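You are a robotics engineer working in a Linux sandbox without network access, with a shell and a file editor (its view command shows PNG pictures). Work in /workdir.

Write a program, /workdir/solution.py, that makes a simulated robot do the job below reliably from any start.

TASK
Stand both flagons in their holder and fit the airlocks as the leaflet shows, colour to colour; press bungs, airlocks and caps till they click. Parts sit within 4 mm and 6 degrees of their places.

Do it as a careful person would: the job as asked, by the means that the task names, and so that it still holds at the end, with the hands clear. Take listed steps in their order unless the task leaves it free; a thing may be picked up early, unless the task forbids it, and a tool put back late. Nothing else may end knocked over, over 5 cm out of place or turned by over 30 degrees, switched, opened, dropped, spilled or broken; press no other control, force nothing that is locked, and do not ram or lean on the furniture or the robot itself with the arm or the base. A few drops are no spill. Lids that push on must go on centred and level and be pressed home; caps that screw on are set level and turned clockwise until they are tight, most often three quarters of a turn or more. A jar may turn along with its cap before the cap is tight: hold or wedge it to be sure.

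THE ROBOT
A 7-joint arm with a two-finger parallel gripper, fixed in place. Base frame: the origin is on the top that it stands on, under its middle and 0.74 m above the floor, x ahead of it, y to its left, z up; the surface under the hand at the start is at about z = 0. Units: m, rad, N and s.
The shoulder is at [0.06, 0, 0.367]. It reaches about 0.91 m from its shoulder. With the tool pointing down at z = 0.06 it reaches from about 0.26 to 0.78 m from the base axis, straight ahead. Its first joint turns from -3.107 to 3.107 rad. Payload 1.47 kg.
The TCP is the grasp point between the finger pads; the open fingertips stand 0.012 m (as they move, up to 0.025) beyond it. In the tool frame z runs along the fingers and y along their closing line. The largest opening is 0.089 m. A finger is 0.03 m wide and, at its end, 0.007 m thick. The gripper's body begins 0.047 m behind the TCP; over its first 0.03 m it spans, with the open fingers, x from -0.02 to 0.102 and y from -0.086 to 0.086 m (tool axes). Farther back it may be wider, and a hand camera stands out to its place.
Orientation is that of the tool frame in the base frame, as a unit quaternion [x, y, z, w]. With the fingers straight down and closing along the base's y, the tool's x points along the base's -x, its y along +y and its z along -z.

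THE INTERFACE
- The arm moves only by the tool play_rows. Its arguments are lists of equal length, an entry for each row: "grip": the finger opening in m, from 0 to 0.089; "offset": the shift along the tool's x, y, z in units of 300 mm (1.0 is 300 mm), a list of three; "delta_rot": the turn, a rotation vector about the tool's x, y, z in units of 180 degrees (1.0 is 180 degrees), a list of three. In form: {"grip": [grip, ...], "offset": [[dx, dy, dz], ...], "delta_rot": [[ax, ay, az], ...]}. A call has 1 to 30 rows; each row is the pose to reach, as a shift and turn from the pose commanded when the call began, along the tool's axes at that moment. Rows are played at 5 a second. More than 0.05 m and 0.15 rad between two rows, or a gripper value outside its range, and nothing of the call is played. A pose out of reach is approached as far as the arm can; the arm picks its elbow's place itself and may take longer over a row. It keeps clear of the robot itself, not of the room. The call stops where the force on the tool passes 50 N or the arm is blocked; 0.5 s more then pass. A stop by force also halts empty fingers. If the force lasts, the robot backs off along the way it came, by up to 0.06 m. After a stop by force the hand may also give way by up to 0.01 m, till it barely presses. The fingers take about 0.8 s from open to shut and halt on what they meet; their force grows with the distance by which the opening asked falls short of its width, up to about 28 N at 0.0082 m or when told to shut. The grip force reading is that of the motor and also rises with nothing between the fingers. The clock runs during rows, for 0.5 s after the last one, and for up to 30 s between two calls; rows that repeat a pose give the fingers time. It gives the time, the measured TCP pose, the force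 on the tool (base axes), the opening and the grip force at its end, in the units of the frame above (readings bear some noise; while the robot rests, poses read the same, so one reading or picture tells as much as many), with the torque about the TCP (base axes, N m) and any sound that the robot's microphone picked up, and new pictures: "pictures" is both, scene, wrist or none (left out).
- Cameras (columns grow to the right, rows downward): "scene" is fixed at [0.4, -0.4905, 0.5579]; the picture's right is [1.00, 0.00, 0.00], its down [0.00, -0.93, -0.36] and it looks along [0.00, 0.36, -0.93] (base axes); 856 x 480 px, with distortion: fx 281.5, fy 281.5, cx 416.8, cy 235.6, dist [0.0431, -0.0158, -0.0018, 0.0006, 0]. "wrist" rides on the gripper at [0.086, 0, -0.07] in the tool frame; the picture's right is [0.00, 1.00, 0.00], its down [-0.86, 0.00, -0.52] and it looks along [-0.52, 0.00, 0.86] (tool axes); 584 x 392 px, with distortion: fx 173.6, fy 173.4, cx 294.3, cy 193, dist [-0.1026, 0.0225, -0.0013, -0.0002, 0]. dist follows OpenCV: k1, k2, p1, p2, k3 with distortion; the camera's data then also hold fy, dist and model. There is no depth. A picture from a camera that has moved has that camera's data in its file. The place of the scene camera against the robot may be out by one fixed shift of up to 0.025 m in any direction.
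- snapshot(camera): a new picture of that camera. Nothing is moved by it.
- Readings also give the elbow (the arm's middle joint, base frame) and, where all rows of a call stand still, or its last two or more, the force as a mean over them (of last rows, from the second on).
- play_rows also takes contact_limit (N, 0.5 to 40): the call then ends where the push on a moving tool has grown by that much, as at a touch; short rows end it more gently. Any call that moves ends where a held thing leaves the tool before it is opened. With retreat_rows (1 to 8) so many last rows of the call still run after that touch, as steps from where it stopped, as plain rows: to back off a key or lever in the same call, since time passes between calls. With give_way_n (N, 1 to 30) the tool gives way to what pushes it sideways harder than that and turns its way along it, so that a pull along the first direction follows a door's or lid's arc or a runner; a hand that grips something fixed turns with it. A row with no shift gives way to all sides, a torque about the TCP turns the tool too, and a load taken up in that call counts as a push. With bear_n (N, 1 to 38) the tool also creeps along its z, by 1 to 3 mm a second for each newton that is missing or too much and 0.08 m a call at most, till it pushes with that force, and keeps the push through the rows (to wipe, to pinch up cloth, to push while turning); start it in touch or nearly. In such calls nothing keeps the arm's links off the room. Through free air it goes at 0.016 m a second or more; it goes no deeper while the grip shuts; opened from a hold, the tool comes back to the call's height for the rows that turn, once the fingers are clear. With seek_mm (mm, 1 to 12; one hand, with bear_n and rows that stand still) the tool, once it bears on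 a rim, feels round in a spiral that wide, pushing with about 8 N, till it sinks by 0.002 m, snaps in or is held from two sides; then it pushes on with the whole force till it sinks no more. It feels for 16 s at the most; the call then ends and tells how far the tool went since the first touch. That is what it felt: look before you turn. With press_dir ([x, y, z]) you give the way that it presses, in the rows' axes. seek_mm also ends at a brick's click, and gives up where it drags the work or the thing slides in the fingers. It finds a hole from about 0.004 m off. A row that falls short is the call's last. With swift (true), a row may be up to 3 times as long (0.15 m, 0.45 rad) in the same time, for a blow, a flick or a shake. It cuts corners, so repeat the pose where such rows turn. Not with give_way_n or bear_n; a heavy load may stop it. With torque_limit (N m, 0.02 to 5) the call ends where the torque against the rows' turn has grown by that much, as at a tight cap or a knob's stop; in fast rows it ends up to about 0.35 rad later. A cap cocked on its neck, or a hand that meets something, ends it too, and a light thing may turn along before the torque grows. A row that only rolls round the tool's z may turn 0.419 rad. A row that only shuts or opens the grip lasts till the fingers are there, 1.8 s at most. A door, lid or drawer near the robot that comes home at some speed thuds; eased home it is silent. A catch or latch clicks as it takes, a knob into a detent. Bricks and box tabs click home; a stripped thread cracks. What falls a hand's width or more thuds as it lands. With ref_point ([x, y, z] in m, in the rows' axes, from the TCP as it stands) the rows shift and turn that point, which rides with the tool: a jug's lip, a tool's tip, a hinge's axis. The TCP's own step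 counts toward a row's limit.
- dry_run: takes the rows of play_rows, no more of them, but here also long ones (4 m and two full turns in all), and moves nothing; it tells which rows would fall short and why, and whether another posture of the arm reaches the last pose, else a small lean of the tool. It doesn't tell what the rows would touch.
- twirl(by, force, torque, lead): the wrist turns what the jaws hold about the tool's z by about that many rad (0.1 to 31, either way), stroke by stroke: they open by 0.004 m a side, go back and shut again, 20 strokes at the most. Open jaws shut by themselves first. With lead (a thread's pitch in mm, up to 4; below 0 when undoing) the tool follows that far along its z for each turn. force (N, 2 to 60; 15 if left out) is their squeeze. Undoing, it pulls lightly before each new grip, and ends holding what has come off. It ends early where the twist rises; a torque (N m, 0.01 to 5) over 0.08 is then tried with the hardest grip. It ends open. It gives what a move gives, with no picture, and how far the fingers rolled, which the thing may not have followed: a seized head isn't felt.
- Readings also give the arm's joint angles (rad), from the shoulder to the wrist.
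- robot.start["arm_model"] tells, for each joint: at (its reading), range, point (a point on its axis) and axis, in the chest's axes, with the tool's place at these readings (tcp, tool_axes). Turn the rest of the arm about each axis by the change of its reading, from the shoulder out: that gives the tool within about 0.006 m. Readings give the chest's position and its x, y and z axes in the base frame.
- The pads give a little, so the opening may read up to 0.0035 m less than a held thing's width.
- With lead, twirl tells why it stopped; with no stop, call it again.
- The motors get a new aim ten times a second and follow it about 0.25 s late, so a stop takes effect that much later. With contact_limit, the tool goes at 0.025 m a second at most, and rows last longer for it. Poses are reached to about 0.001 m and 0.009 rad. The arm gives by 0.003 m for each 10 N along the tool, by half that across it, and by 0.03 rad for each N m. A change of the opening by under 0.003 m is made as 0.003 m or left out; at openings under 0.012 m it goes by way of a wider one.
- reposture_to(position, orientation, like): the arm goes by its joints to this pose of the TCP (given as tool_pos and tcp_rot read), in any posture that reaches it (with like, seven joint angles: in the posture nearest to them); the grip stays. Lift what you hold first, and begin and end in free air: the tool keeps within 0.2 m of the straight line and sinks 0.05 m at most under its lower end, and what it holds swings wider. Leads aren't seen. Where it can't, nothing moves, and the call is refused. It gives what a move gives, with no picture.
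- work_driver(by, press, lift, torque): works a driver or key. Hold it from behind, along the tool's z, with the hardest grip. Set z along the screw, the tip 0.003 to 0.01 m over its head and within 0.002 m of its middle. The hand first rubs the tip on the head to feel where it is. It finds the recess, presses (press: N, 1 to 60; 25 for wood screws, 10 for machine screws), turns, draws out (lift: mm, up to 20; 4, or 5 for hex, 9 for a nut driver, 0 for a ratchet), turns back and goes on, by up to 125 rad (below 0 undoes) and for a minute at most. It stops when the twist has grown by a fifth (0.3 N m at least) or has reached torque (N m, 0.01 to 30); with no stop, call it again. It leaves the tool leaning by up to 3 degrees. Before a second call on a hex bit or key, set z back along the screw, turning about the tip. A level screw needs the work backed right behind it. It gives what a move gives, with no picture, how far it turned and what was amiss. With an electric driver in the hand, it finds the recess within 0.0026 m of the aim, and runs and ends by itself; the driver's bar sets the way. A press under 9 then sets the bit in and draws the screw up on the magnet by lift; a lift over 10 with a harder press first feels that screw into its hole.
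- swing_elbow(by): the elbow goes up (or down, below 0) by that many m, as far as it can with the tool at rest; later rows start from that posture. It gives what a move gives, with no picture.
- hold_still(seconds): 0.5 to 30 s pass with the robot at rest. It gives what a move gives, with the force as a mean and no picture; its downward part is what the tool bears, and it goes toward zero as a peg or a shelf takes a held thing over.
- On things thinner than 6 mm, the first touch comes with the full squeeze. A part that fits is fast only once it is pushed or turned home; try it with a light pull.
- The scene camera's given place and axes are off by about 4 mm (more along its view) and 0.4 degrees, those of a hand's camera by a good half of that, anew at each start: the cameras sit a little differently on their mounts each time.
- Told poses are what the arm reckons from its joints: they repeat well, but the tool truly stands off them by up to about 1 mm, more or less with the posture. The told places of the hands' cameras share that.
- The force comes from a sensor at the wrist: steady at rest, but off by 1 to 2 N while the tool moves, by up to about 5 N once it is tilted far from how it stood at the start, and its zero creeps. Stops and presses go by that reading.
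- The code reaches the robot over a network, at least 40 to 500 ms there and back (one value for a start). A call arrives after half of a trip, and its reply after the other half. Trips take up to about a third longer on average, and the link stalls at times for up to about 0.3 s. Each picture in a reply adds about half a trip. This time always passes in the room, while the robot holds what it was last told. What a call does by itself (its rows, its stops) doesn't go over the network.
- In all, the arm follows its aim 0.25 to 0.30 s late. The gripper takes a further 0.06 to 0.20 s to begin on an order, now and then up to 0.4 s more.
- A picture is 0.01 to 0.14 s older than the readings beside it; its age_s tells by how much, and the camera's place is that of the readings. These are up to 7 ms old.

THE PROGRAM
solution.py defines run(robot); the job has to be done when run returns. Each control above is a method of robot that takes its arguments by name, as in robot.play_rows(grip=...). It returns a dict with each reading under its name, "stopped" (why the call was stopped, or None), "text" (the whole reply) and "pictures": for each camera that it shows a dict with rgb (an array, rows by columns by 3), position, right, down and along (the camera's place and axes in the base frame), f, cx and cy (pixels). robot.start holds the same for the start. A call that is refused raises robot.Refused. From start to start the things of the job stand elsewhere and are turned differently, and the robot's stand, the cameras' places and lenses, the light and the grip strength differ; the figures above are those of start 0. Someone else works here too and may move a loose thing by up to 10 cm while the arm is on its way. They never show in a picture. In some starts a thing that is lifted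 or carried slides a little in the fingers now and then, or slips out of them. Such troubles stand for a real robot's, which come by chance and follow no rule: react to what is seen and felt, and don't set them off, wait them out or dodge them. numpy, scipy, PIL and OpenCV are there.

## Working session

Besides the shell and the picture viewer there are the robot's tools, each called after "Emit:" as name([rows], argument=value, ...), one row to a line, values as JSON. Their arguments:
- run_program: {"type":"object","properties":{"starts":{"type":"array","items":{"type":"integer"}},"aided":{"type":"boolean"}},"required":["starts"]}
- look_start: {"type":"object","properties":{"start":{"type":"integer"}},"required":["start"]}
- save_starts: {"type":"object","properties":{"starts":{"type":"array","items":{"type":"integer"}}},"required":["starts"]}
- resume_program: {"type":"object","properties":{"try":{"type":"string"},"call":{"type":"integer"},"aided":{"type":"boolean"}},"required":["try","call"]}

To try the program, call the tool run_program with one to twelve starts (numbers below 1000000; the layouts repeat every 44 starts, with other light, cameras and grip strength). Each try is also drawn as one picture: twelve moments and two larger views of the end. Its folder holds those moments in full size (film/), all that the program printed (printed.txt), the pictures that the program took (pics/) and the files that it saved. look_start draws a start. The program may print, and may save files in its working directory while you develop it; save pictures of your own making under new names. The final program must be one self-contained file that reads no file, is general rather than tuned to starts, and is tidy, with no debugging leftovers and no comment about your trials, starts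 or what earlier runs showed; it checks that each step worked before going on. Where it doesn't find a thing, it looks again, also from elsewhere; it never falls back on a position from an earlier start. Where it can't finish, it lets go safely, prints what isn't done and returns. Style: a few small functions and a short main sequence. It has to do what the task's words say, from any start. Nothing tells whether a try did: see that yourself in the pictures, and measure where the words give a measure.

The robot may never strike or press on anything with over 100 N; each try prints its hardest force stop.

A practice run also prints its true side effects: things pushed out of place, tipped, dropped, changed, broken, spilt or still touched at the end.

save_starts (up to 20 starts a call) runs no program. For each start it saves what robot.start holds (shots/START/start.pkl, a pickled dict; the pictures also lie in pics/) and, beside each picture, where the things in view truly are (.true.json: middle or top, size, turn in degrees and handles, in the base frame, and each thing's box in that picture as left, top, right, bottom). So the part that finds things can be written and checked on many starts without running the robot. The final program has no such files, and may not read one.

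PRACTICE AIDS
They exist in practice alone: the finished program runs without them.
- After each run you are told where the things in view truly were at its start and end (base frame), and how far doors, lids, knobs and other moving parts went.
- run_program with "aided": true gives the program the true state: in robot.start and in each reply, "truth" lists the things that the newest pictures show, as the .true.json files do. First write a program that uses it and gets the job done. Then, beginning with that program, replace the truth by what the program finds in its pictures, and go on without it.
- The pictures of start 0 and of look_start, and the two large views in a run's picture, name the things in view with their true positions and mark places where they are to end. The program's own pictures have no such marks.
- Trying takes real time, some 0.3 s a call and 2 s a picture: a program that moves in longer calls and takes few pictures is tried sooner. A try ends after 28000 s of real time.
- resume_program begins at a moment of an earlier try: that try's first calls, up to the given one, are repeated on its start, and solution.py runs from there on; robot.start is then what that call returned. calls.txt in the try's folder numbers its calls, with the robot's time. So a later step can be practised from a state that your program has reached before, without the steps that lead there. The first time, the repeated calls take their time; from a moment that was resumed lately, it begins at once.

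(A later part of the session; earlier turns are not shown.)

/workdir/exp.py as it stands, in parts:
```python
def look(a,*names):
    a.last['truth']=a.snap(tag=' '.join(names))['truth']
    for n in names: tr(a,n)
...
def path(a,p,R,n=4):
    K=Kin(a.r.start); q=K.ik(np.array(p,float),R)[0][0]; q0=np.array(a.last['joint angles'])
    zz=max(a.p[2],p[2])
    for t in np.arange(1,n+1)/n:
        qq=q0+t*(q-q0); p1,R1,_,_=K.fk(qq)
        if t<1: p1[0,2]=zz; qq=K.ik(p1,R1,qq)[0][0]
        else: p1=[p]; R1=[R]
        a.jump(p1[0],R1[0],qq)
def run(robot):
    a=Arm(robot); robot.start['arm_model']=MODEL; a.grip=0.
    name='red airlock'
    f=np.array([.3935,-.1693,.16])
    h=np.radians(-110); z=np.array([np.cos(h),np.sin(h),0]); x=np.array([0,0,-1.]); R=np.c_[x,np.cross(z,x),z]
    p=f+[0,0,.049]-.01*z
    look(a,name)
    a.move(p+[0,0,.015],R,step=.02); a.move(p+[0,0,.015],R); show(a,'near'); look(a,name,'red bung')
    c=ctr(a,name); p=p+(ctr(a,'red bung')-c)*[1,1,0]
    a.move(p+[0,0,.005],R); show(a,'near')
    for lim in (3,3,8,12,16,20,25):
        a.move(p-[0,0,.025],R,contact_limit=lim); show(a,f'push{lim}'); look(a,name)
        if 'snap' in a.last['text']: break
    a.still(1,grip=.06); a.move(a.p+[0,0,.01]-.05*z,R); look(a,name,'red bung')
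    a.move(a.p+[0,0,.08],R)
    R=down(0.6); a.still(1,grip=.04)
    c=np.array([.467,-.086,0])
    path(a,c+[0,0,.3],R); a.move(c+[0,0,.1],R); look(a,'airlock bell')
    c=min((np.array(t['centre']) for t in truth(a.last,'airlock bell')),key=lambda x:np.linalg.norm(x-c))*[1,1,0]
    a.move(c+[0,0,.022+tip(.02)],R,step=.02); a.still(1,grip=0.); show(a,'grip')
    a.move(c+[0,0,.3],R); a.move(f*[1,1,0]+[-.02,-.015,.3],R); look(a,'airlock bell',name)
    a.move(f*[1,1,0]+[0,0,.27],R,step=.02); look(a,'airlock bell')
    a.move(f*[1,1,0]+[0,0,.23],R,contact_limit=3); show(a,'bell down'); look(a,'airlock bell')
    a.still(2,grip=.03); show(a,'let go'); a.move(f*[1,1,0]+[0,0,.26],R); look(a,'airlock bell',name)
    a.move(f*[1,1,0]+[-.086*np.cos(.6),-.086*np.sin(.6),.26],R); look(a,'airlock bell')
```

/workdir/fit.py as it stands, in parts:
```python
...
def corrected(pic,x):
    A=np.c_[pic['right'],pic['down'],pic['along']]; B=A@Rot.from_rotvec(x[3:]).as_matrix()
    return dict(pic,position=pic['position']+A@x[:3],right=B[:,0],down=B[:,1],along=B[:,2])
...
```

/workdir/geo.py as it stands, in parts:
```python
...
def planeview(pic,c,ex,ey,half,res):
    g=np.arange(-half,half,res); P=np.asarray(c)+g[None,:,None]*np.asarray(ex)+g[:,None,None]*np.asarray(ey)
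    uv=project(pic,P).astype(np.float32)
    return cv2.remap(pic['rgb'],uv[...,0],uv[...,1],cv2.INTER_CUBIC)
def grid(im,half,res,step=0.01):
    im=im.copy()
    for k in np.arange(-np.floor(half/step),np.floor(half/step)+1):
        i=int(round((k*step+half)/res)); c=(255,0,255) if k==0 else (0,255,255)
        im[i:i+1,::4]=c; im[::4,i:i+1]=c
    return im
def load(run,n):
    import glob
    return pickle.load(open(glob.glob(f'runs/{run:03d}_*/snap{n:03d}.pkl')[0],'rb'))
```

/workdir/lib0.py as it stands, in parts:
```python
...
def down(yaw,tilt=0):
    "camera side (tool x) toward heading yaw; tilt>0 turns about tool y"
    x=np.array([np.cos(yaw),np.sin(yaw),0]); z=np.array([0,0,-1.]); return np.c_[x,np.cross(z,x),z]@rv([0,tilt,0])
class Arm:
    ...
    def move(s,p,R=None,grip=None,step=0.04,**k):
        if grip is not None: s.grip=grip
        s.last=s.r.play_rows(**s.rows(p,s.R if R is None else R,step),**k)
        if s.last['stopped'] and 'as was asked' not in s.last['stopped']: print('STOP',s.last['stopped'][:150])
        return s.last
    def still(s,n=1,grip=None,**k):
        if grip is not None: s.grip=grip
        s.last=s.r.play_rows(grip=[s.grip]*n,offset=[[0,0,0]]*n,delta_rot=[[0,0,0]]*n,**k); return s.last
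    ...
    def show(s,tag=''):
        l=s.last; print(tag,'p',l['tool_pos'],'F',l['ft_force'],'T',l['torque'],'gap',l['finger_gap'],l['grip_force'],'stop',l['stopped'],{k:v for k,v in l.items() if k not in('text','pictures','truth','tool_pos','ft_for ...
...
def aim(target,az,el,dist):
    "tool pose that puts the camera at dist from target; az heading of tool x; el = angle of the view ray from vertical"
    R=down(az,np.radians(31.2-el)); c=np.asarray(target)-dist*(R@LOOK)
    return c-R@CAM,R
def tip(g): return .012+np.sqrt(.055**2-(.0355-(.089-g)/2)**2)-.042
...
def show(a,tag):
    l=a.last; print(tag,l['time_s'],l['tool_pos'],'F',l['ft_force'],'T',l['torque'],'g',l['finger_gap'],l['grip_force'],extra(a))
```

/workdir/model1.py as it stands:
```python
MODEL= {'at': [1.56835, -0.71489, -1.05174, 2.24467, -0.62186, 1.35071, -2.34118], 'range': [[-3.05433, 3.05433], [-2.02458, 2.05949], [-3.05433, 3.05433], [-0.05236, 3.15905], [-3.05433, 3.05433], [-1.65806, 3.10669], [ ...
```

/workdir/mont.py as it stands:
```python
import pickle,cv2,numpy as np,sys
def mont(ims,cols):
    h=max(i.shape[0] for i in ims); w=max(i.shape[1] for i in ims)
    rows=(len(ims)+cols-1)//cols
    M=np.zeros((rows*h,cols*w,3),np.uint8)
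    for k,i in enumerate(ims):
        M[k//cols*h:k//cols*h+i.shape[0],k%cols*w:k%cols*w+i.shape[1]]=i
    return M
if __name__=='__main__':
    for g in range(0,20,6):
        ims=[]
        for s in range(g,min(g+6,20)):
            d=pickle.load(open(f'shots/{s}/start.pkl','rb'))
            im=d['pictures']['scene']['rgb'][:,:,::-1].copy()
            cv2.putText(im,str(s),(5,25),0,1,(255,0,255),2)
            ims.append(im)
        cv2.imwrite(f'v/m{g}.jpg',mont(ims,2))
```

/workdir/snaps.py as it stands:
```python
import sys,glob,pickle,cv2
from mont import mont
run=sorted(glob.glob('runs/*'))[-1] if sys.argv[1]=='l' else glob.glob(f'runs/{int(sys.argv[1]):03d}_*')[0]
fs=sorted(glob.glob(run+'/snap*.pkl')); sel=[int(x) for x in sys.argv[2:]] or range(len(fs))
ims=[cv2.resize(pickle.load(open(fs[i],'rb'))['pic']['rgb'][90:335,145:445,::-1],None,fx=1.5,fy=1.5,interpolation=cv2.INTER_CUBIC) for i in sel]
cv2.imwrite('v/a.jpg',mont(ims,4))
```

Emit:
resume_program(try="runs/012_start1", call=72, aided=true)

```text
start 1: the program ran to its end; ended at 129 s after 44 calls; force stops 0; side effects: none; picture: runs/013_start1/film.png
truly, at the start (base frame, m): flower brew flagon middle [0.326, 0.065, 0.068], turned -130.0 degrees; airlock bell middle [0.65, -0.234, 0.016], turned -179.0 degrees; root brew flagon middle [0.563, -0.448, 0.068], turned 35.0 degrees; airlock bell middle [0.467, -0.086, 0.016], turned 64.0 degrees; yellow bung middle [0.62, -0.165, 0.014], turned -82.0 degrees; yellow airlock middle [0.515, -0.363, 0.017], turned -179.0 degrees; yellow airlock cap middle [0.508, -0.157, 0.006], turned 74.0 degrees; red bung middle [0.543, -0.044, 0.014], turned -126.0 degrees; red airlock middle [0.419, -0.458, 0.017], turned 25.0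 degrees; red airlock cap middle [0.262, -0.244, 0.006], turned -139.0 degrees
truly, at the end (base frame, m): flower brew flagon middle [0.481, -0.258, 0.08], turned -130.0 degrees; airlock bell middle [0.65, -0.234, 0.016], turned -179.0 degrees; root brew flagon middle [0.393, -0.169, 0.08], turned 33.0 degrees; airlock bell middle [0.394, -0.169, 0.197], turned 64.0 degrees; yellow bung middle [0.712, -0.162, 0.014], turned -82.0 degrees; yellow airlock middle [0.515, -0.363, 0.017], turned -179.0 degrees; yellow airlock cap middle [0.508, -0.157, 0.006], turned 74.0 degrees; red bung middle [0.393, -0.169, 0.147], turned -128.0 degrees; red airlock middle [0.394, -0.169, 0.178], turned 69.0 degrees; red airlock cap middle [0.262, -0.244, 0.006], turned -139.0 degrees; airlock block middle [0.349, -0.302, 0.017], turned 135.0 degrees; airlock leaflet middle [0.184, -0.432, 0.133], turned 134.0 degrees
1, -0.03, 0.01] g 0.0335 28.2 stopped in row 1: TOUCH
    red airlock [0.393, -0.169, 0.178] 69.0 0 [0.141, 0.216]
push3 99.0 [0.3968, -0.1611, 0.1916] F [0.2, 0.2, 1.2] T [0.0, -0.03, -0.01] g 0.0335 27.6 stopped in row 1: TOUCH
    red airlock [0.393, -0.169, 0.178] 69.0 0 [0.141, 0.216]
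push8 100.1 [0.3968, -0.1611, 0.1916] F [0.1, 0.2, 1.3] T [0.0, -0.02, 0.0] g 0.0335 28.0 stopped in row 1: TOUCH
    red airlock [0.393, -0.169, 0.178] 69.0 0 [0.141, 0.216]
push12 101.2 [0.3969, -0.1611, 0.1916] F [0.1, 0.5, 1.8] T [0.02, -0.03, -0.01] g 0.0335 28.5 stopped in row 1: TOUCH
    red airlock [0.394, -0.169, 0.178] 69.0 0 [0.141, 0.216]
push16 102.5 [0.3969, -0.1613, 0.1915] F [-0.2, 0.2, 2.1] T [0.01, 0.0, -0.01] g 0.0335 28.4 stopped in row 1: TOUCH
    red airlock [0.394, -0.169, 0.178] 69.0 0 [0.141, 0.216]
push20 103.8 [0.397, -0.1612, 0.1915] F [-0.4, 0.3, 2.3] T [0.03, 0.01, -0.02] g 0.0335 27.4 stopped in row 1: TOUCH
    red airlock [0.394, -0.169, 0.178] 69.0 0 [0.141, 0.216]
push25 104.8 [0.3972, -0.1614, 0.1912] F [-2.1, 1.8, 24.1] T [-0.07, 0.13, -0.05] g 0.0335 28.0 
    red airlock [0.394, -0.169, 0.178] 69.0 0 [0.141, 0.215]
    red airlock [0.394, -0.169, 0.178] 69.0 0 [0.141, 0.215]
    red bung [0.393, -0.169, 0.147] -128.0 0 [0.133, 0.16]
    airlock bell [0.65, -0.234, 0.016] -179.0 0 [0.0, 0.032]
    airlock bell [0.467, -0.086, 0.016] 64.0 0 [0.0, 0.032]
grip 119.1 [0.4669, -0.0863, 0.0462] F [0.3, -0.1, 0.1] T [0.03, 0.04, 0.0] g 0.0216 28.2 mean force: [0.13, -0.17, 0.02]
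    airlock bell [0.65, -0.234, 0.016] -179.0 0 [0.0, 0.032]
    airlock bell [0.375, -0.184, 0.269] 64.0 0 [0.253, 0.285]
    red airlock [0.394, -0.169, 0.178] 69.0 0 [0.141, 0.215]
    airlock bell [0.65, -0.234, 0.016] -179.0 0 [0.0, 0.032]
    airlock bell [0.395, -0.169, 0.24] 64.0 0 [0.224, 0.256]
bell down 125.9 [0.3932, -0.1695, 0.2412] F [0.0, -0.1, 0.7] T [0.06, 0.03, 0.0] g 0.0216 27.4 stopped in row 2: TOUCH
    airlock bell [0.65, -0.234, 0.016] -179.0 0 [0.0, 0.032]
    airlock bell [0.394, -0.169, 0.211] 64.0 0 [0.195, 0.227]
let go 127.2 [0.3932, -0.1696, 0.2412] F [0.2, -0.1, 0.0] T [0.03, 0.02, 0.0] g 0.0297 0.0 mean force: [0.17, -0.27, 0.14]
    airlock bell [0.65, -0.234, 0.016] -179.0 0 [0.0, 0.032]
    airlock bell [0.394, -0.169, 0.197] 64.0 0 [0.181, 0.213]
    red airlock [0.394, -0.169, 0.178] 69.0 0 [0.141, 0.215]
    airlock bell [0.65, -0.234, 0.016] -179.0 0 [0.0, 0.032]
    airlock bell [0.394, -0.169, 0.197] 64.0 0 [0.181, 0.213]
```

```bash
cd /workdir && head -30 runs/013_start1/printed.txt | cut -c1-260; python3 snaps.py l 0 1 2 9 10 11 12 13 14 15 16
```

```text
    red airlock [0.394, -0.168, 0.275] 69.0 0 [0.238, 0.313]
near 95.2 [0.3965, -0.1605, 0.2246] F [0.1, 0.1, -0.2] T [-0.02, -0.01, -0.02] g 0.0335 27.3 
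    red airlock [0.393, -0.168, 0.211] 70.0 1 [0.174, 0.248]
    red bung [0.393, -0.169, 0.147] -128.0 0 [0.133, 0.16]
near 96.1 [0.3966, -0.1605, 0.2131] F [0.1, 0.2, 0.0] T [0.02, -0.03, 0.0] g 0.0335 28.2 
push3 97.9 [0.3968, -0.1611, 0.1916] F [-0.1, 0.2, 1.4] T [0.01, -0.03, 0.01] g 0.0335 28.2 stopped in row 1: TOUCH
    red airlock [0.393, -0.169, 0.178] 69.0 0 [0.141, 0.216]
push3 99.0 [0.3968, -0.1611, 0.1916] F [0.2, 0.2, 1.2] T [0.0, -0.03, -0.01] g 0.0335 27.6 stopped in row 1: TOUCH
    red airlock [0.393, -0.169, 0.178] 69.0 0 [0.141, 0.216]
push8 100.1 [0.3968, -0.1611, 0.1916] F [0.1, 0.2, 1.3] T [0.0, -0.02, 0.0] g 0.0335 28.0 stopped in row 1: TOUCH
    red airlock [0.393, -0.169, 0.178] 69.0 0 [0.141, 0.216]
push12 101.2 [0.3969, -0.1611, 0.1916] F [0.1, 0.5, 1.8] T [0.02, -0.03, -0.01] g 0.0335 28.5 stopped in row 1: TOUCH
    red airlock [0.394, -0.169, 0.178] 69.0 0 [0.141, 0.216]
push16 102.5 [0.3969, -0.1613, 0.1915] F [-0.2, 0.2, 2.1] T [0.01, 0.0, -0.01] g 0.0335 28.4 stopped in row 1: TOUCH
    red airlock [0.394, -0.169, 0.178] 69.0 0 [0.141, 0.216]
push20 103.8 [0.397, -0.1612, 0.1915] F [-0.4, 0.3, 2.3] T [0.03, 0.01, -0.02] g 0.0335 27.4 stopped in row 1: TOUCH
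    red airlock [0.394, -0.169, 0.178] 69.0 0 [0.141, 0.216]
push25 104.8 [0.3972, -0.1614, 0.1912] F [-2.1, 1.8, 24.1] T [-0.07, 0.13, -0.05] g 0.0335 28.0 
    red airlock [0.394, -0.169, 0.178] 69.0 0 [0.141, 0.215]
    red airlock [0.394, -0.169, 0.178] 69.0 0 [0.141, 0.215]
    red bung [0.393, -0.169, 0.147] -128.0 0 [0.133, 0.16]
    airlock bell [0.65, -0.234, 0.016] -179.0 0 [0.0, 0.032]
    airlock bell [0.467, -0.086, 0.016] 64.0 0 [0.0, 0.032]
grip 119.1 [0.4669, -0.0863, 0.0462] F [0.3, -0.1, 0.1] T [0.03, 0.04, 0.0] g 0.0216 28.2 mean force: [0.13, -0.17, 0.02]
    airlock bell [0.65, -0.234, 0.016] -179.0 0 [0.0, 0.032]
    airlock bell [0.375, -0.184, 0.269] 64.0 0 [0.253, 0.285]
    red airlock [0.394, -0.169, 0.178] 69.0 0 [0.141, 0.215]
    airlock bell [0.65, -0.234, 0.016] -179.0 0 [0.0, 0.032]
    airlock bell [0.395, -0.169, 0.24] 64.0 0 [0.224, 0.256]
bell down 125.9 [0.3932, -0.1695, 0.2412] F [0.0, -0.1, 0.7] T [0.06, 0.03, 0.0] g 0.0216 27.4 stopped in row 2: TOUCHTraceback (most recent call last):
  File "/workdir/snaps.py", line 5, in <module>
    ims=[cv2.resize(pickle.load(open(fs[i],'rb'))['pic']['rgb'][90:335,145:445,::-1],None,fx=1.5,fy=1.5,interpolation=cv2.INTER_CUBIC) for i in sel]
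                                     ~~^^^
IndexError: list index out of range
```

View /workdir/v/a.jpg

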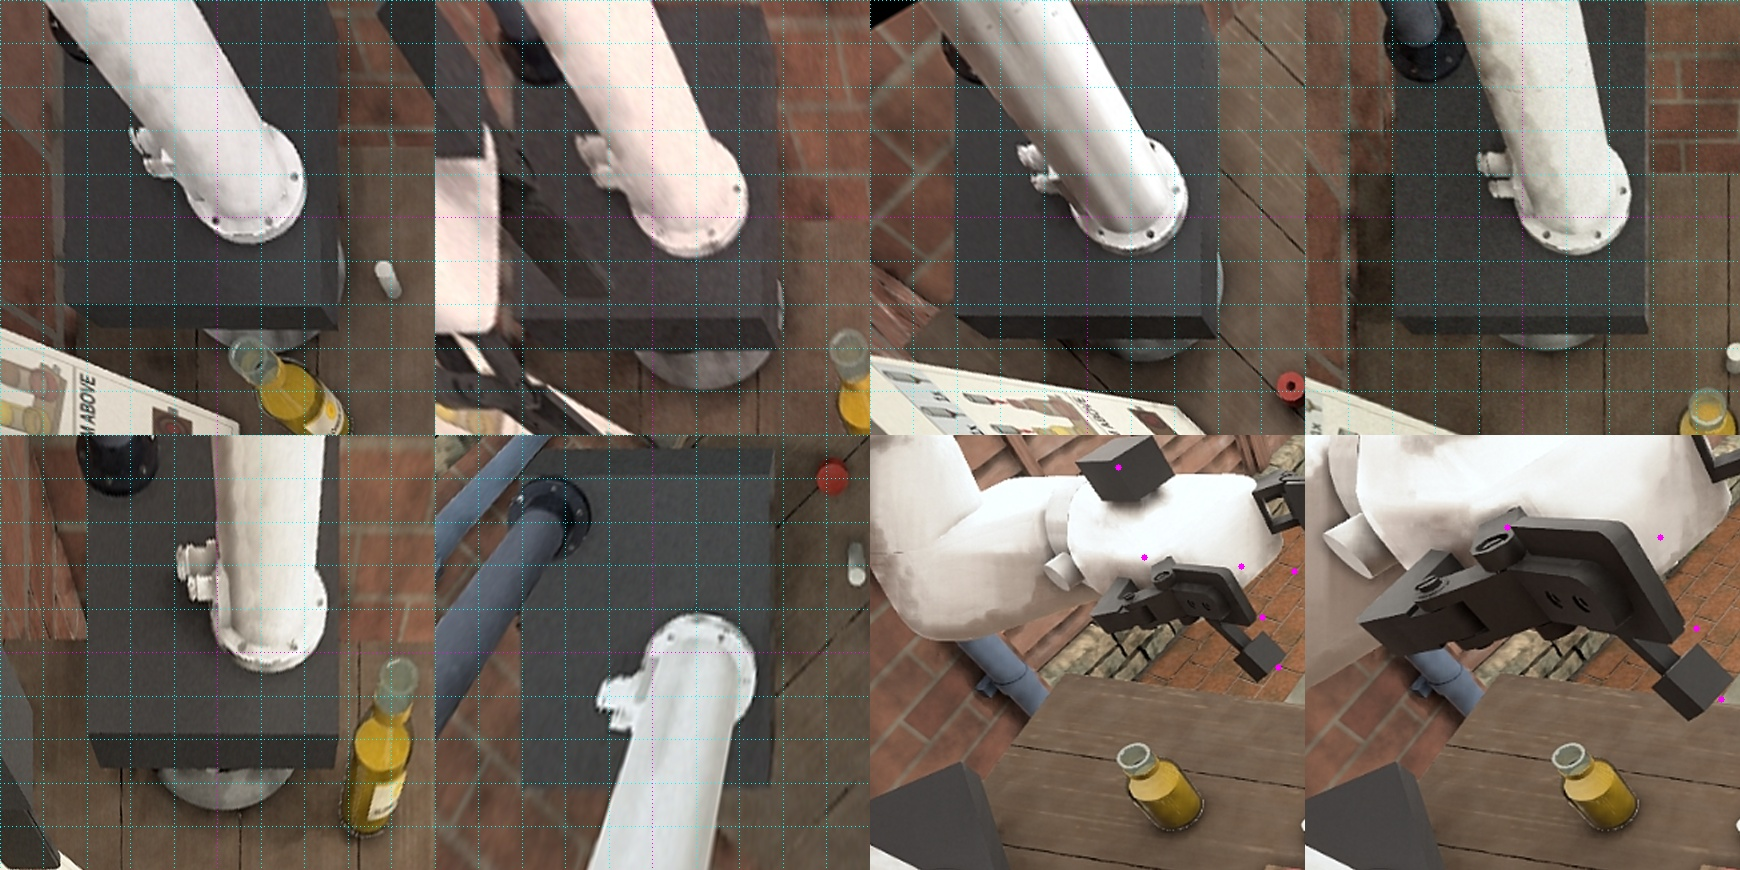

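```bash
cd /workdir && ls runs/013_start1/ | tr '\n' ' '; python3 snaps.py l 0 1 2 8 9 10 11 12 13 14 15; grep -n -i "heard\|snap" runs/013_start1/printed.txt | head
```

```text
calls.txt film film.png pics printed.txt snap000.pkl snap001.pkl snap002.pkl snap003.pkl snap004.pkl snap005.pkl snap006.pkl snap007.pkl snap008.pkl snap009.pkl snap010.pkl snap011.pkl snap012.pkl snap013.pkl snap014.pkl snap015.pkl solution.py 
```

View /workdir/v/a.jpg

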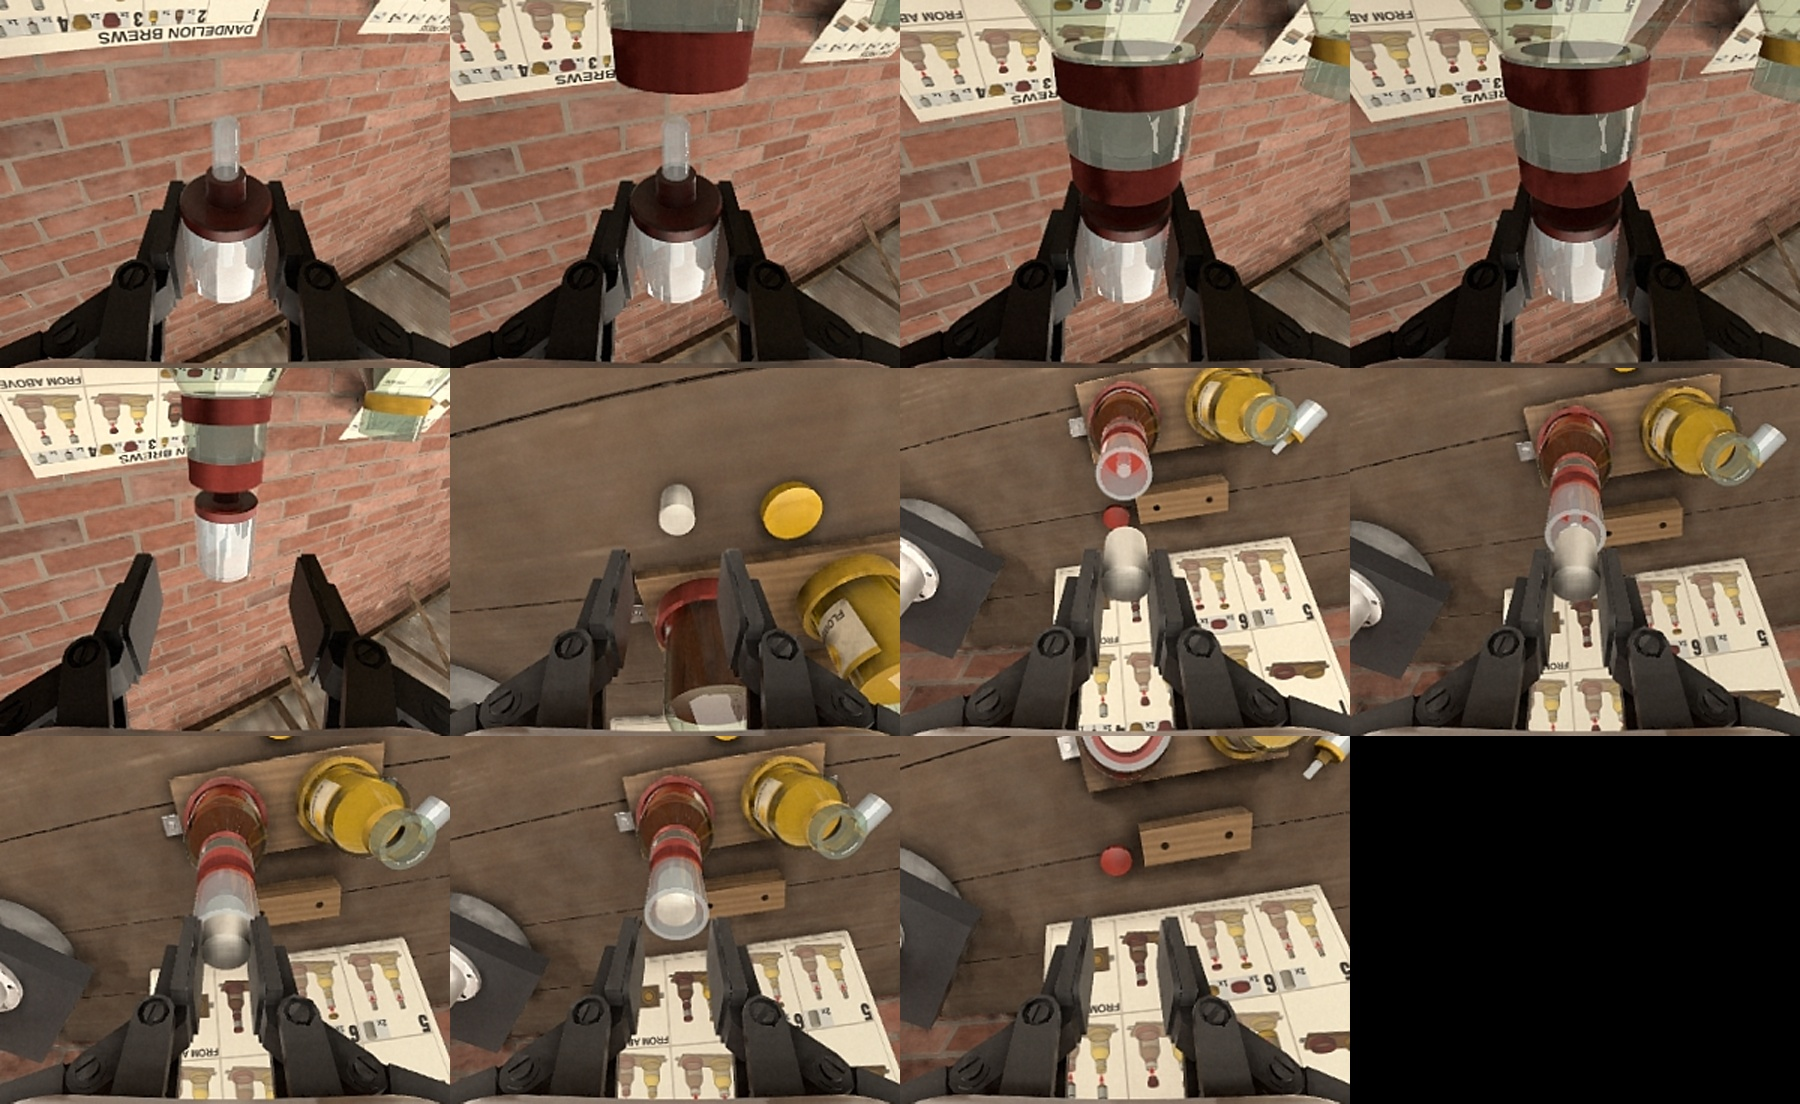

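```bash
cd /workdir && sed -n 73,120p runs/013_start1/calls.txt | tr '\n' ';'
python3 - <<'E'
s=open('/workdir/exp.py').read()
i=s.index('def run(robot)')
s=s[:i]+'''def run(robot):
    a=Arm(robot); robot.start['arm_model']=MODEL; a.grip=0.
    name='red airlock'
    h=np.radians(-110); z=np.array([np.cos(h),np.sin(h),0]); x=np.array([0,0,-1.]); R=np.c_[x,np.cross(z,x),z]
    show(a,'start')
    for lim in (20,25,30,35,40):
        a.move(a.p-[0,0,.025],R,contact_limit=lim); show(a,f'push{lim}'); look(a,name)
        if 'snap' in a.last['text']: break
'''
open('/workdir/exp.py','w').write(s)
E
cat lib0.py kin.py model1.py exp.py > solution.py
```

```text
73 92.9 s snapshot;74 94.4 s play_rows;75 95.2 s play_rows;76 95.2 s snapshot;77 96.1 s play_rows;78 97.9 s play_rows;79 98.0 s snapshot;80 99.0 s play_rows;81 99.0 s snapshot;82 100.1 s play_rows;83 100.2 s snapshot;84 101.2 s play_rows;85 101.3 s snapshot;86 102.5 s play_rows;87 102.5 s snapshot;88 103.8 s play_rows;89 103.9 s snapshot;90 104.8 s play_rows;91 104.9 s snapshot;92 107.0 s play_rows;93 107.9 s play_rows;94 108.0 s snapshot;95 109.2 s play_rows;96 110.4 s play_rows;97 111.5 s reposture_to;98 112.6 s reposture_to;99 113.8 s reposture_to;100 115.0 s reposture_to;101 116.6 s play_rows;102 116.7 s snapshot;103 117.9 s play_rows;104 119.1 s play_rows;105 121.2 s play_rows;106 122.6 s play_rows;107 122.7 s snapshot;108 123.7 s play_rows;109 123.8 s snapshot;110 125.9 s play_rows;111 126.0 s snapshot;112 127.2 s play_rows;113 128.0 s play_rows;114 128.1 s snapshot;115 129.3 s play_rows;116 129.3 s snapshot;
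```

Emit:
resume_program(try="runs/013_start1", call=88, aided=true)

```text
start 1: the program ran to its end; ended at 106 s after 4 calls; force stops 0; side effects: brew root lock is still touched; picture: runs/014_start1/film.png
truly, at the start (base frame, m): flower brew flagon middle [0.326, 0.065, 0.068], turned -130.0 degrees; airlock bell middle [0.65, -0.234, 0.016], turned -179.0 degrees; root brew flagon middle [0.563, -0.448, 0.068], turned 35.0 degrees; airlock bell middle [0.467, -0.086, 0.016], turned 64.0 degrees; yellow bung middle [0.62, -0.165, 0.014], turned -82.0 degrees; yellow airlock middle [0.515, -0.363, 0.017], turned -179.0 degrees; yellow airlock cap middle [0.508, -0.157, 0.006], turned 74.0 degrees; red bung middle [0.543, -0.044, 0.014], turned -126.0 degrees; red airlock middle [0.419, -0.458, 0.017], turned 25.0 degrees; red airlock cap middle [0.262, -0.244, 0.006], turned -139.0 degrees
truly, at the end (base frame, m): flower brew flagon middle [0.481, -0.258, 0.08], turned -130.0 degrees; airlock bell middle [0.65, -0.234, 0.016], turned -179.0 degrees; root brew flagon middle [0.393, -0.169, 0.08], turned 34.0 degrees; airlock bell middle [0.467, -0.086, 0.016], turned 64.0 degrees; yellow bung middle [0.712, -0.162, 0.014], turned -82.0 degrees; yellow airlock middle [0.515, -0.363, 0.017], turned -179.0 degrees; yellow airlock cap middle [0.508, -0.157, 0.006], turned 74.0 degrees; red bung middle [0.394, -0.169, 0.147], turned -128.0 degrees; red airlock middle [0.394, -0.169, 0.177], turned 69.0 degrees; red airlock cap middle [0.262, -0.244, 0.006], turned -139.0 degrees; airlock block middle [0.349, -0.302, 0.017], turned 135.0 degrees; airlock leaflet middle [0.184, -0.432, 0.133], turned 134.0 degrees
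start 103.8 [0.3973, -0.1612, 0.1917] F [-0.4, 0.3, 2.3] T [0.03, 0.01, -0.02] g 0.0335 28.3 stopped in row 1: TOUCH
push20 105.0 [0.3975, -0.1615, 0.1917] F [-0.2, 0.4, 2.4] T [0.04, -0.02, -0.03] g 0.0335 28.0 stopped in row 1: TOUCH
    red airlock [0.394, -0.169, 0.178] 69.0 0 [0.141, 0.216]
push25 106.4 [0.3973, -0.161, 0.1906] F [-0.5, 0.5, -2.0] T [0.04, 0.01, 0.0] g 0.0335 28.1 heard: snap | stopped in row 1: TOUCH
    red airlock [0.394, -0.169, 0.177] 69.0 0 [0.14, 0.214]
```

```bash
cd /workdir && tail -3 runs/014_start1/calls.txt
python3 - <<'E'
s=open('/workdir/exp.py').read()
i=s.index('def run(robot)')
s=s[:i]+'''def run(robot):
    a=Arm(robot); robot.start['arm_model']=MODEL; a.grip=0.
    name='red airlock'
    f=np.array([.3935,-.1693,0])
    h=np.radians(-110); z=np.array([np.cos(h),np.sin(h),0]); x=np.array([0,0,-1.]); R=np.c_[x,np.cross(z,x),z]
    a.still(1,grip=.06); a.move(a.p+[0,0,.01]-.05*z,R)
    a.move(a.p+[0,0,.08],R)
    R=down(0.6); a.still(1,grip=.04)
    c=np.array([.467,-.086,0])
    path(a,c+[0,0,.3],R); a.move(c+[0,0,.1],R)
    a.move(c+[0,0,.022+tip(.02)],R,step=.02); a.still(1,grip=0.); show(a,'grip')
    a.move(c+[0,0,.3],R); a.move(f+[0,0,.3],R)
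    a.move(f+[0,0,.243],R,step=.02)
    a.still(2,grip=.03); show(a,'let go'); a.move(f+[0,0,.3],R); look(a,'airlock bell',name)
    name='red airlock cap'
    c=np.array([.262,-.244,0]); R=down(-.6); a.still(1,grip=.06)
    path(a,c+[0,0,.3],R,2); a.move(c+[0,0,.1],R); look(a,name)
    a.move(c+[0,0,.002+tip(.04)],R,step=.02); look(a,name); a.still(1,grip=0.); show(a,'grip'); look(a,name)
    a.move(c+[0,0,.3],R); a.move(f+[-.03,.02,.28],R); look(a,name)
    a.move(f+[0,0,.255],R); look(a,name)
    for lim in (3,8,12,16,20,25,30,35):
        a.move(a.p-[0,0,.03],R,contact_limit=lim); show(a,f'push{lim}'); look(a,name)
        if 'snap' in a.last['text']: break
    a.still(2,grip=.06); a.move(f+[-.02,.014,.27],R); look(a,name,'airlock bell','red airlock')
'''
open('/workdir/exp.py','w').write(s)
E
cat lib0.py kin.py model1.py exp.py > solution.py
```

```text
90 105.0 s snapshot
91 106.4 s play_rows
92 106.4 s snapshot
```

Emit:
resume_program(try="runs/014_start1", call=92, aided=true)

```text
start 1: the program ran to its end; ended at 158 s after 50 calls; force stops 0; side effects: none; picture: runs/015_start1/film.png
truly, at the start (base frame, m): flower brew flagon middle [0.326, 0.065, 0.068], turned -130.0 degrees; airlock bell middle [0.65, -0.234, 0.016], turned -179.0 degrees; root brew flagon middle [0.563, -0.448, 0.068], turned 35.0 degrees; airlock bell middle [0.467, -0.086, 0.016], turned 64.0 degrees; yellow bung middle [0.62, -0.165, 0.014], turned -82.0 degrees; yellow airlock middle [0.515, -0.363, 0.017], turned -179.0 degrees; yellow airlock cap middle [0.508, -0.157, 0.006], turned 74.0 degrees; red bung middle [0.543, -0.044, 0.014], turned -126.0 degrees; red airlock middle [0.419, -0.458, 0.017], turned 25.0 degrees; red airlock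 cap middle [0.262, -0.244, 0.006], turned -139.0 degrees
truly, at the end (base frame, m): flower brew flagon middle [0.481, -0.258, 0.08], turned -130.0 degrees; airlock bell middle [0.65, -0.234, 0.016], turned -179.0 degrees; root brew flagon middle [0.393, -0.169, 0.08], turned 34.0 degrees; airlock bell middle [0.39, -0.169, 0.196], turned 71.0 degrees; yellow bung middle [0.712, -0.162, 0.014], turned -82.0 degrees; yellow airlock middle [0.515, -0.363, 0.017], turned -179.0 degrees; yellow airlock cap middle [0.508, -0.157, 0.006], turned 74.0 degrees; red bung middle [0.393, -0.169, 0.147], turned -127.0 degrees; red airlock middle [0.393, -0.169, 0.177], turned 70.0 degrees; red airlock cap middle [0.58, 0.024, 0.006], turned 134.0 degrees; airlock block middle [0.349, -0.302, 0.017], turned 135.0 degrees; airlock leaflet middle [0.184, -0.432, 0.133], turned 134.0 degrees
1, 0.01] g 0.0216 28.1 mean force: [0.19, -0.19, 0.04]
let go 126.6 [0.3934, -0.1691, 0.2434] F [0.2, -0.3, 0.1] T [0.06, 0.02, -0.02] g 0.0297 0.1 mean force: [0.14, -0.32, 0.09]
    airlock bell [0.65, -0.234, 0.016] -179.0 0 [0.0, 0.032]
    airlock bell [0.394, -0.168, 0.196] 64.0 0 [0.18, 0.212]
    red airlock [0.393, -0.169, 0.177] 69.0 0 [0.14, 0.214]
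    red airlock cap [0.262, -0.244, 0.006] -139.0 0 [0.0, 0.011]
    red airlock cap [0.262, -0.244, 0.006] -139.0 0 [0.0, 0.011]
grip 136.8 [0.2619, -0.2444, 0.026] F [0.0, -0.2, 0.2] T [0.04, 0.01, -0.02] g 0.0405 27.4 mean force: [0.08, -0.21, 0.23]
    red airlock cap [0.262, -0.244, 0.006] -139.0 0 [0.0, 0.011]
    red airlock cap [0.364, -0.149, 0.259] -139.0 0 [0.254, 0.265]
    red airlock cap [0.393, -0.169, 0.235] -139.0 0 [0.23, 0.241]
push3 144.0 [0.3939, -0.1693, 0.2391] F [0.2, -0.1, 0.0] T [0.03, 0.03, 0.0] g 0.0405 27.4 stopped in row 1: TOUCH
    red airlock cap [0.394, -0.169, 0.219] -138.0 11 [0.208, 0.229]
push8 145.2 [0.394, -0.1702, 0.2386] F [0.4, 0.4, -0.2] T [0.05, 0.01, 0.0] g 0.0405 27.1 stopped in row 1: TOUCH
    red airlock cap [0.394, -0.17, 0.219] -138.0 12 [0.208, 0.229]
push12 146.5 [0.3942, -0.1696, 0.2373] F [0.1, -0.3, 0.1] T [0.05, 0.01, 0.01] g 0.0405 27.1 stopped in row 1: TOUCH
    red airlock cap [0.394, -0.17, 0.218] -137.0 13 [0.207, 0.229]
push16 147.9 [0.395, -0.1705, 0.2372] F [0.8, 0.8, 2.7] T [0.13, -0.03, -0.01] g 0.0405 27.1 stopped in row 1: TOUCH
    red airlock cap [0.395, -0.171, 0.218] -137.0 14 [0.207, 0.229]
push20 149.4 [0.3963, -0.1713, 0.2342] F [0.2, -0.1, 0.2] T [0.03, 0.03, 0.01] g 0.04 26.7 stopped in row 1: TOUCH
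    red airlock cap [0.396, -0.171, 0.22] -136.0 19 [0.207, 0.233]
push25 151.1 [0.3998, -0.1731, 0.23] F [-0.6, -0.3, 0.8] T [0.02, 0.03, -0.01] g 0.04 26.0 stopped in row 1: TOUCH
    red airlock cap [0.399, -0.173, 0.217] -135.0 23 [0.202, 0.231]
push30 153.3 [0.407, -0.1771, 0.2183] F [0.0, -0.2, 0.3] T [0.03, 0.01, 0.01] g 0.04 26.2 stopped in row 1: TOUCH
    red airlock cap [0.405, -0.176, 0.215] -134.0 31 [0.198, 0.233]
push35 155.2 [0.4088, -0.1787, 0.1962] F [2.4, -2.5, 7.4] T [0.07, 0.15, 0.01] g 0.0397 26.2 
    red airlock cap [0.409, -0.179, 0.193] -125.0 89 [0.168, 0.217]
    red airlock cap [0.58, 0.024, 0.006] 134.0 180 [0.0, 0.011]
    airlock bell [0.65, -0.234, 0.016] -179.0 0 [0.0, 0.032]
    airlock bell [0.39, -0.169, 0.196] 71.0 0 [0.18, 0.212]
    red airlock [0.393, -0.169, 0.177] 70.0 0 [0.14, 0.214]
```

```bash
cd /workdir && python3 - <<'E'
import pickle,glob,cv2
from mont import mont
fs=sorted(glob.glob('runs/015*/snap*.pkl'))
ims=[cv2.resize(pickle.load(open(fs[i],'rb'))['pic']['rgb'][150:290,224:364,::-1],None,fx=3.2,fy=3.2,interpolation=cv2.INTER_CUBIC) for i in [0,1,2,3,4,5,6,9,11,12,13,14]]
cv2.imwrite('v/a.jpg',mont(ims,4))
E
```

```text
(no output)
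```

View /workdir/v/a.jpg

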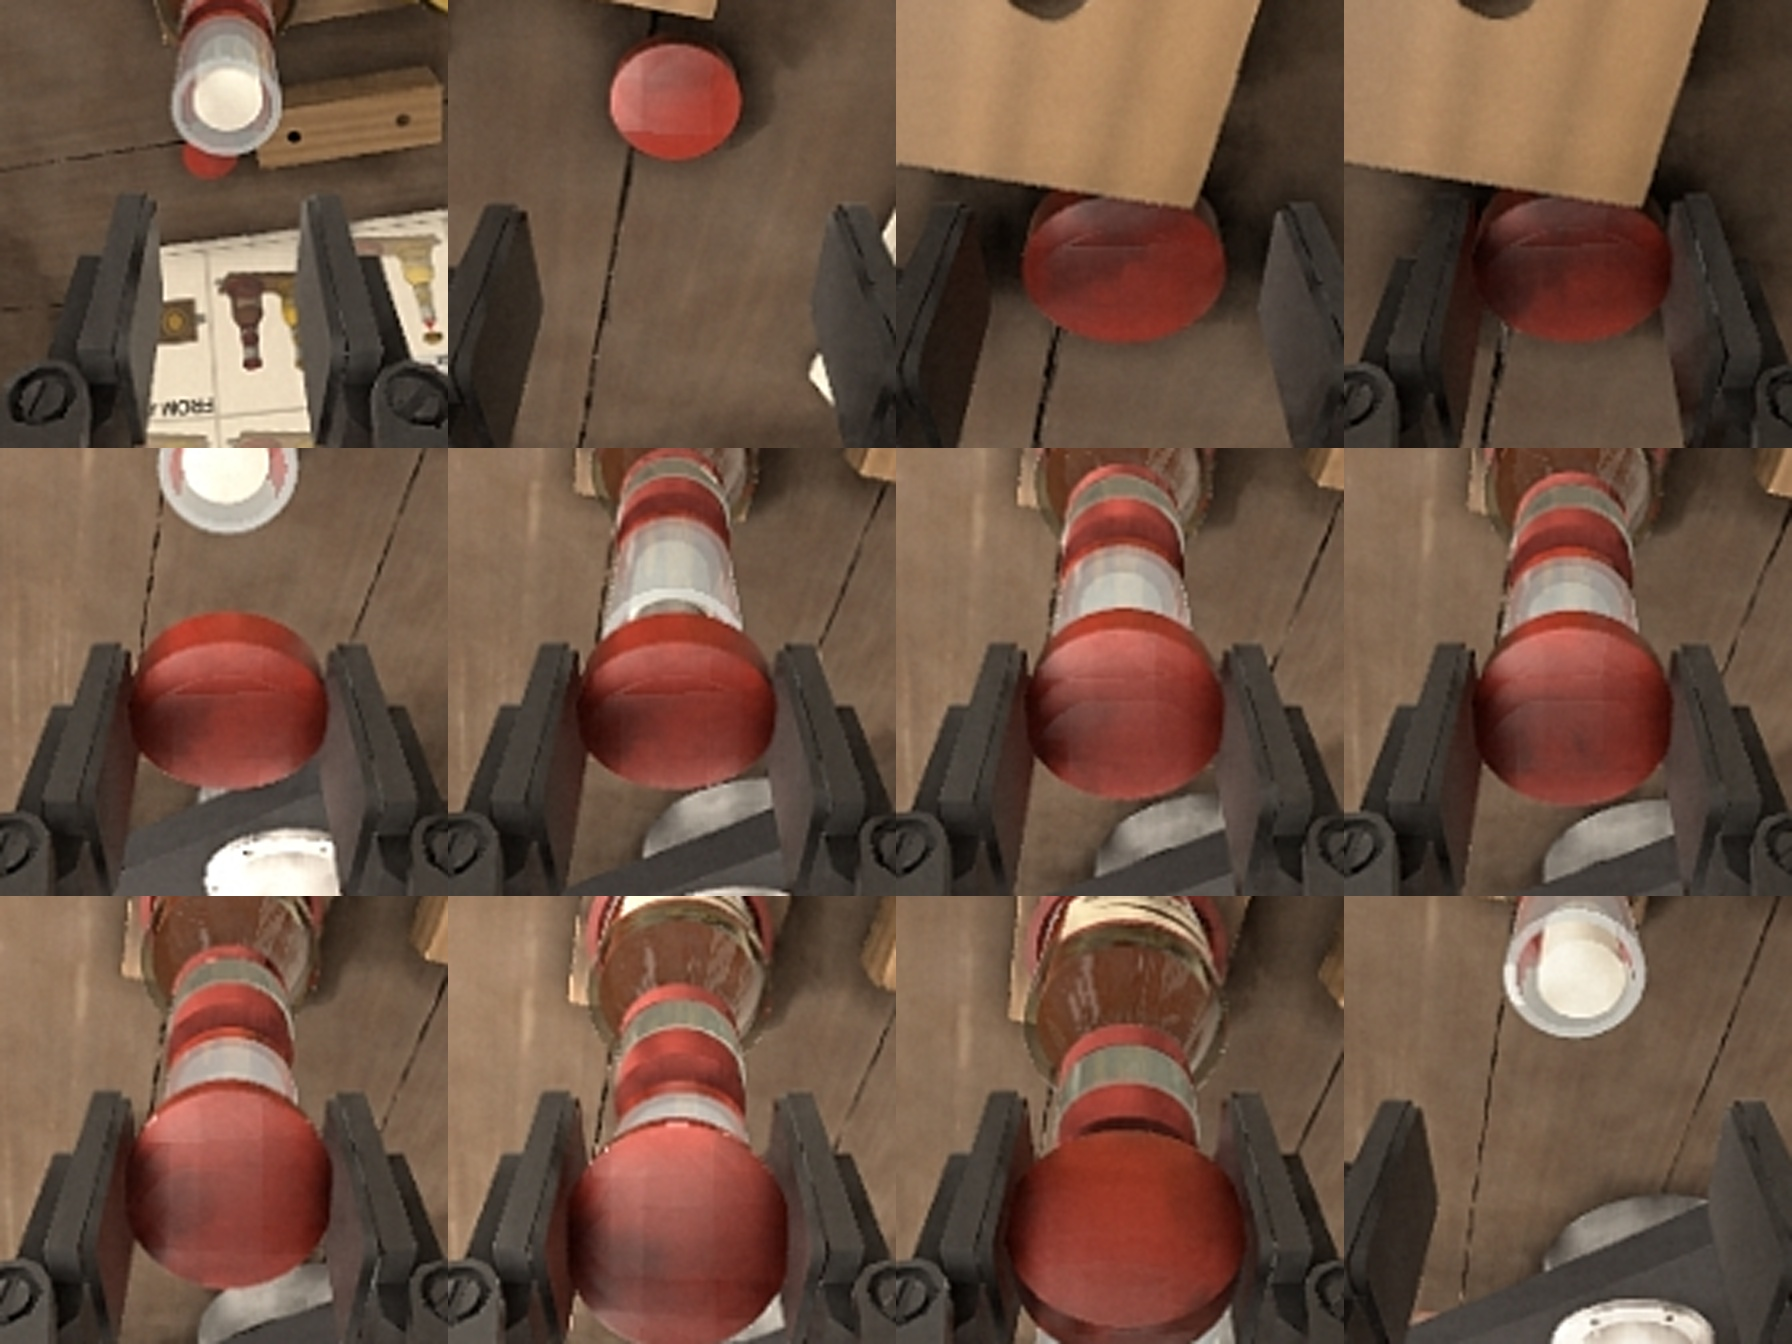

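```bash
cd /workdir && sed -n 112,142p runs/015_start1/calls.txt | tr '\n' ';'
python3 - <<'E'
s=open('/workdir/exp.py').read()
i=s.index('def run(robot)')
s=s[:i]+'''def run(robot):
    a=Arm(robot); robot.start['arm_model']=MODEL; a.grip=0.089
    c=np.array([.58,.024,0.005])
    a.move(a.p+[0,0,.05],grip=.089)
    a.move(c+[0,0,.3])
    for el,d in ((0,.14),(20,.12),(40,.13)):
        p,R=aim(c,0.,el,d); a.move(p+[0,0,.05],R); a.move(p,R,step=.02); look(a,'red airlock cap')
'''
open('/workdir/exp.py','w').write(s)
E
cat lib0.py kin.py model1.py exp.py > solution.py
```

```text
112 131.3 s reposture_to;113 133.1 s play_rows;114 133.2 s snapshot;115 134.8 s play_rows;116 134.8 s snapshot;117 136.8 s play_rows;118 136.9 s snapshot;119 139.7 s play_rows;120 141.1 s play_rows;121 141.1 s snapshot;122 142.3 s play_rows;123 142.4 s snapshot;124 144.0 s play_rows;125 144.1 s snapshot;126 145.2 s play_rows;127 145.3 s snapshot;128 146.5 s play_rows;129 146.6 s snapshot;130 147.9 s play_rows;131 147.9 s snapshot;132 149.4 s play_rows;133 149.5 s snapshot;134 151.1 s play_rows;135 151.2 s snapshot;136 153.3 s play_rows;137 153.4 s snapshot;138 155.2 s play_rows;139 155.3 s snapshot;140 156.7 s play_rows;141 158.1 s play_rows;142 158.1 s snapshot;
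```

Emit:
resume_program(try="runs/015_start1", call=142, aided=true)

```text
start 1: the program ran to its end; ended at 171 s after 11 calls; force stops 0; side effects: none; picture: runs/016_start1/film.png
truly, at the start (base frame, m): flower brew flagon middle [0.326, 0.065, 0.068], turned -130.0 degrees; airlock bell middle [0.65, -0.234, 0.016], turned -179.0 degrees; root brew flagon middle [0.563, -0.448, 0.068], turned 35.0 degrees; airlock bell middle [0.467, -0.086, 0.016], turned 64.0 degrees; yellow bung middle [0.62, -0.165, 0.014], turned -82.0 degrees; yellow airlock middle [0.515, -0.363, 0.017], turned -179.0 degrees; yellow airlock cap middle [0.508, -0.157, 0.006], turned 74.0 degrees; red bung middle [0.543, -0.044, 0.014], turned -126.0 degrees; red airlock middle [0.419, -0.458, 0.017], turned 25.0 degrees; red airlock cap middle [0.262, -0.244, 0.006], turned -139.0 degrees
truly, at the end (base frame, m): flower brew flagon middle [0.481, -0.258, 0.08], turned -130.0 degrees; airlock bell middle [0.65, -0.234, 0.016], turned -179.0 degrees; root brew flagon middle [0.393, -0.169, 0.08], turned 34.0 degrees; airlock bell middle [0.39, -0.169, 0.196], turned 71.0 degrees; yellow bung middle [0.712, -0.162, 0.014], turned -82.0 degrees; yellow airlock middle [0.515, -0.363, 0.017], turned -179.0 degrees; yellow airlock cap middle [0.508, -0.157, 0.006], turned 74.0 degrees; red bung middle [0.393, -0.169, 0.147], turned -127.0 degrees; red airlock middle [0.393, -0.169, 0.177], turned 70.0 degrees; red airlock cap middle [0.58, 0.024, 0.006], turned 134.0 degrees; airlock block middle [0.349, -0.302, 0.017], turned 135.0 degrees
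    red airlock cap [0.58, 0.024, 0.006] 134.0 180 [0.0, 0.011]
    red airlock cap [0.58, 0.024, 0.006] 134.0 180 [0.0, 0.011]
    red airlock cap [0.58, 0.024, 0.006] 134.0 180 [0.0, 0.011]
```

```bash
cd /workdir && python3 - <<'E'
from fit import *
from mont import mont
x=np.load('cal1.npy')
ims=[]
for n in range(3):
    d=load(16,n); pic=corrected(d['pic'],x[:6])
    im=planeview(pic,[.58,.024,.011],[0,-1,0],[-1,0,0],.03,.0001)
    im=np.clip(im*1.3,0,255).astype(np.uint8)
    ims.append(grid(im,.03,.0001,.005)[:,:,::-1])
cv2.imwrite('v/a.jpg',mont(ims,3))
E
```

```text
(no output)
```

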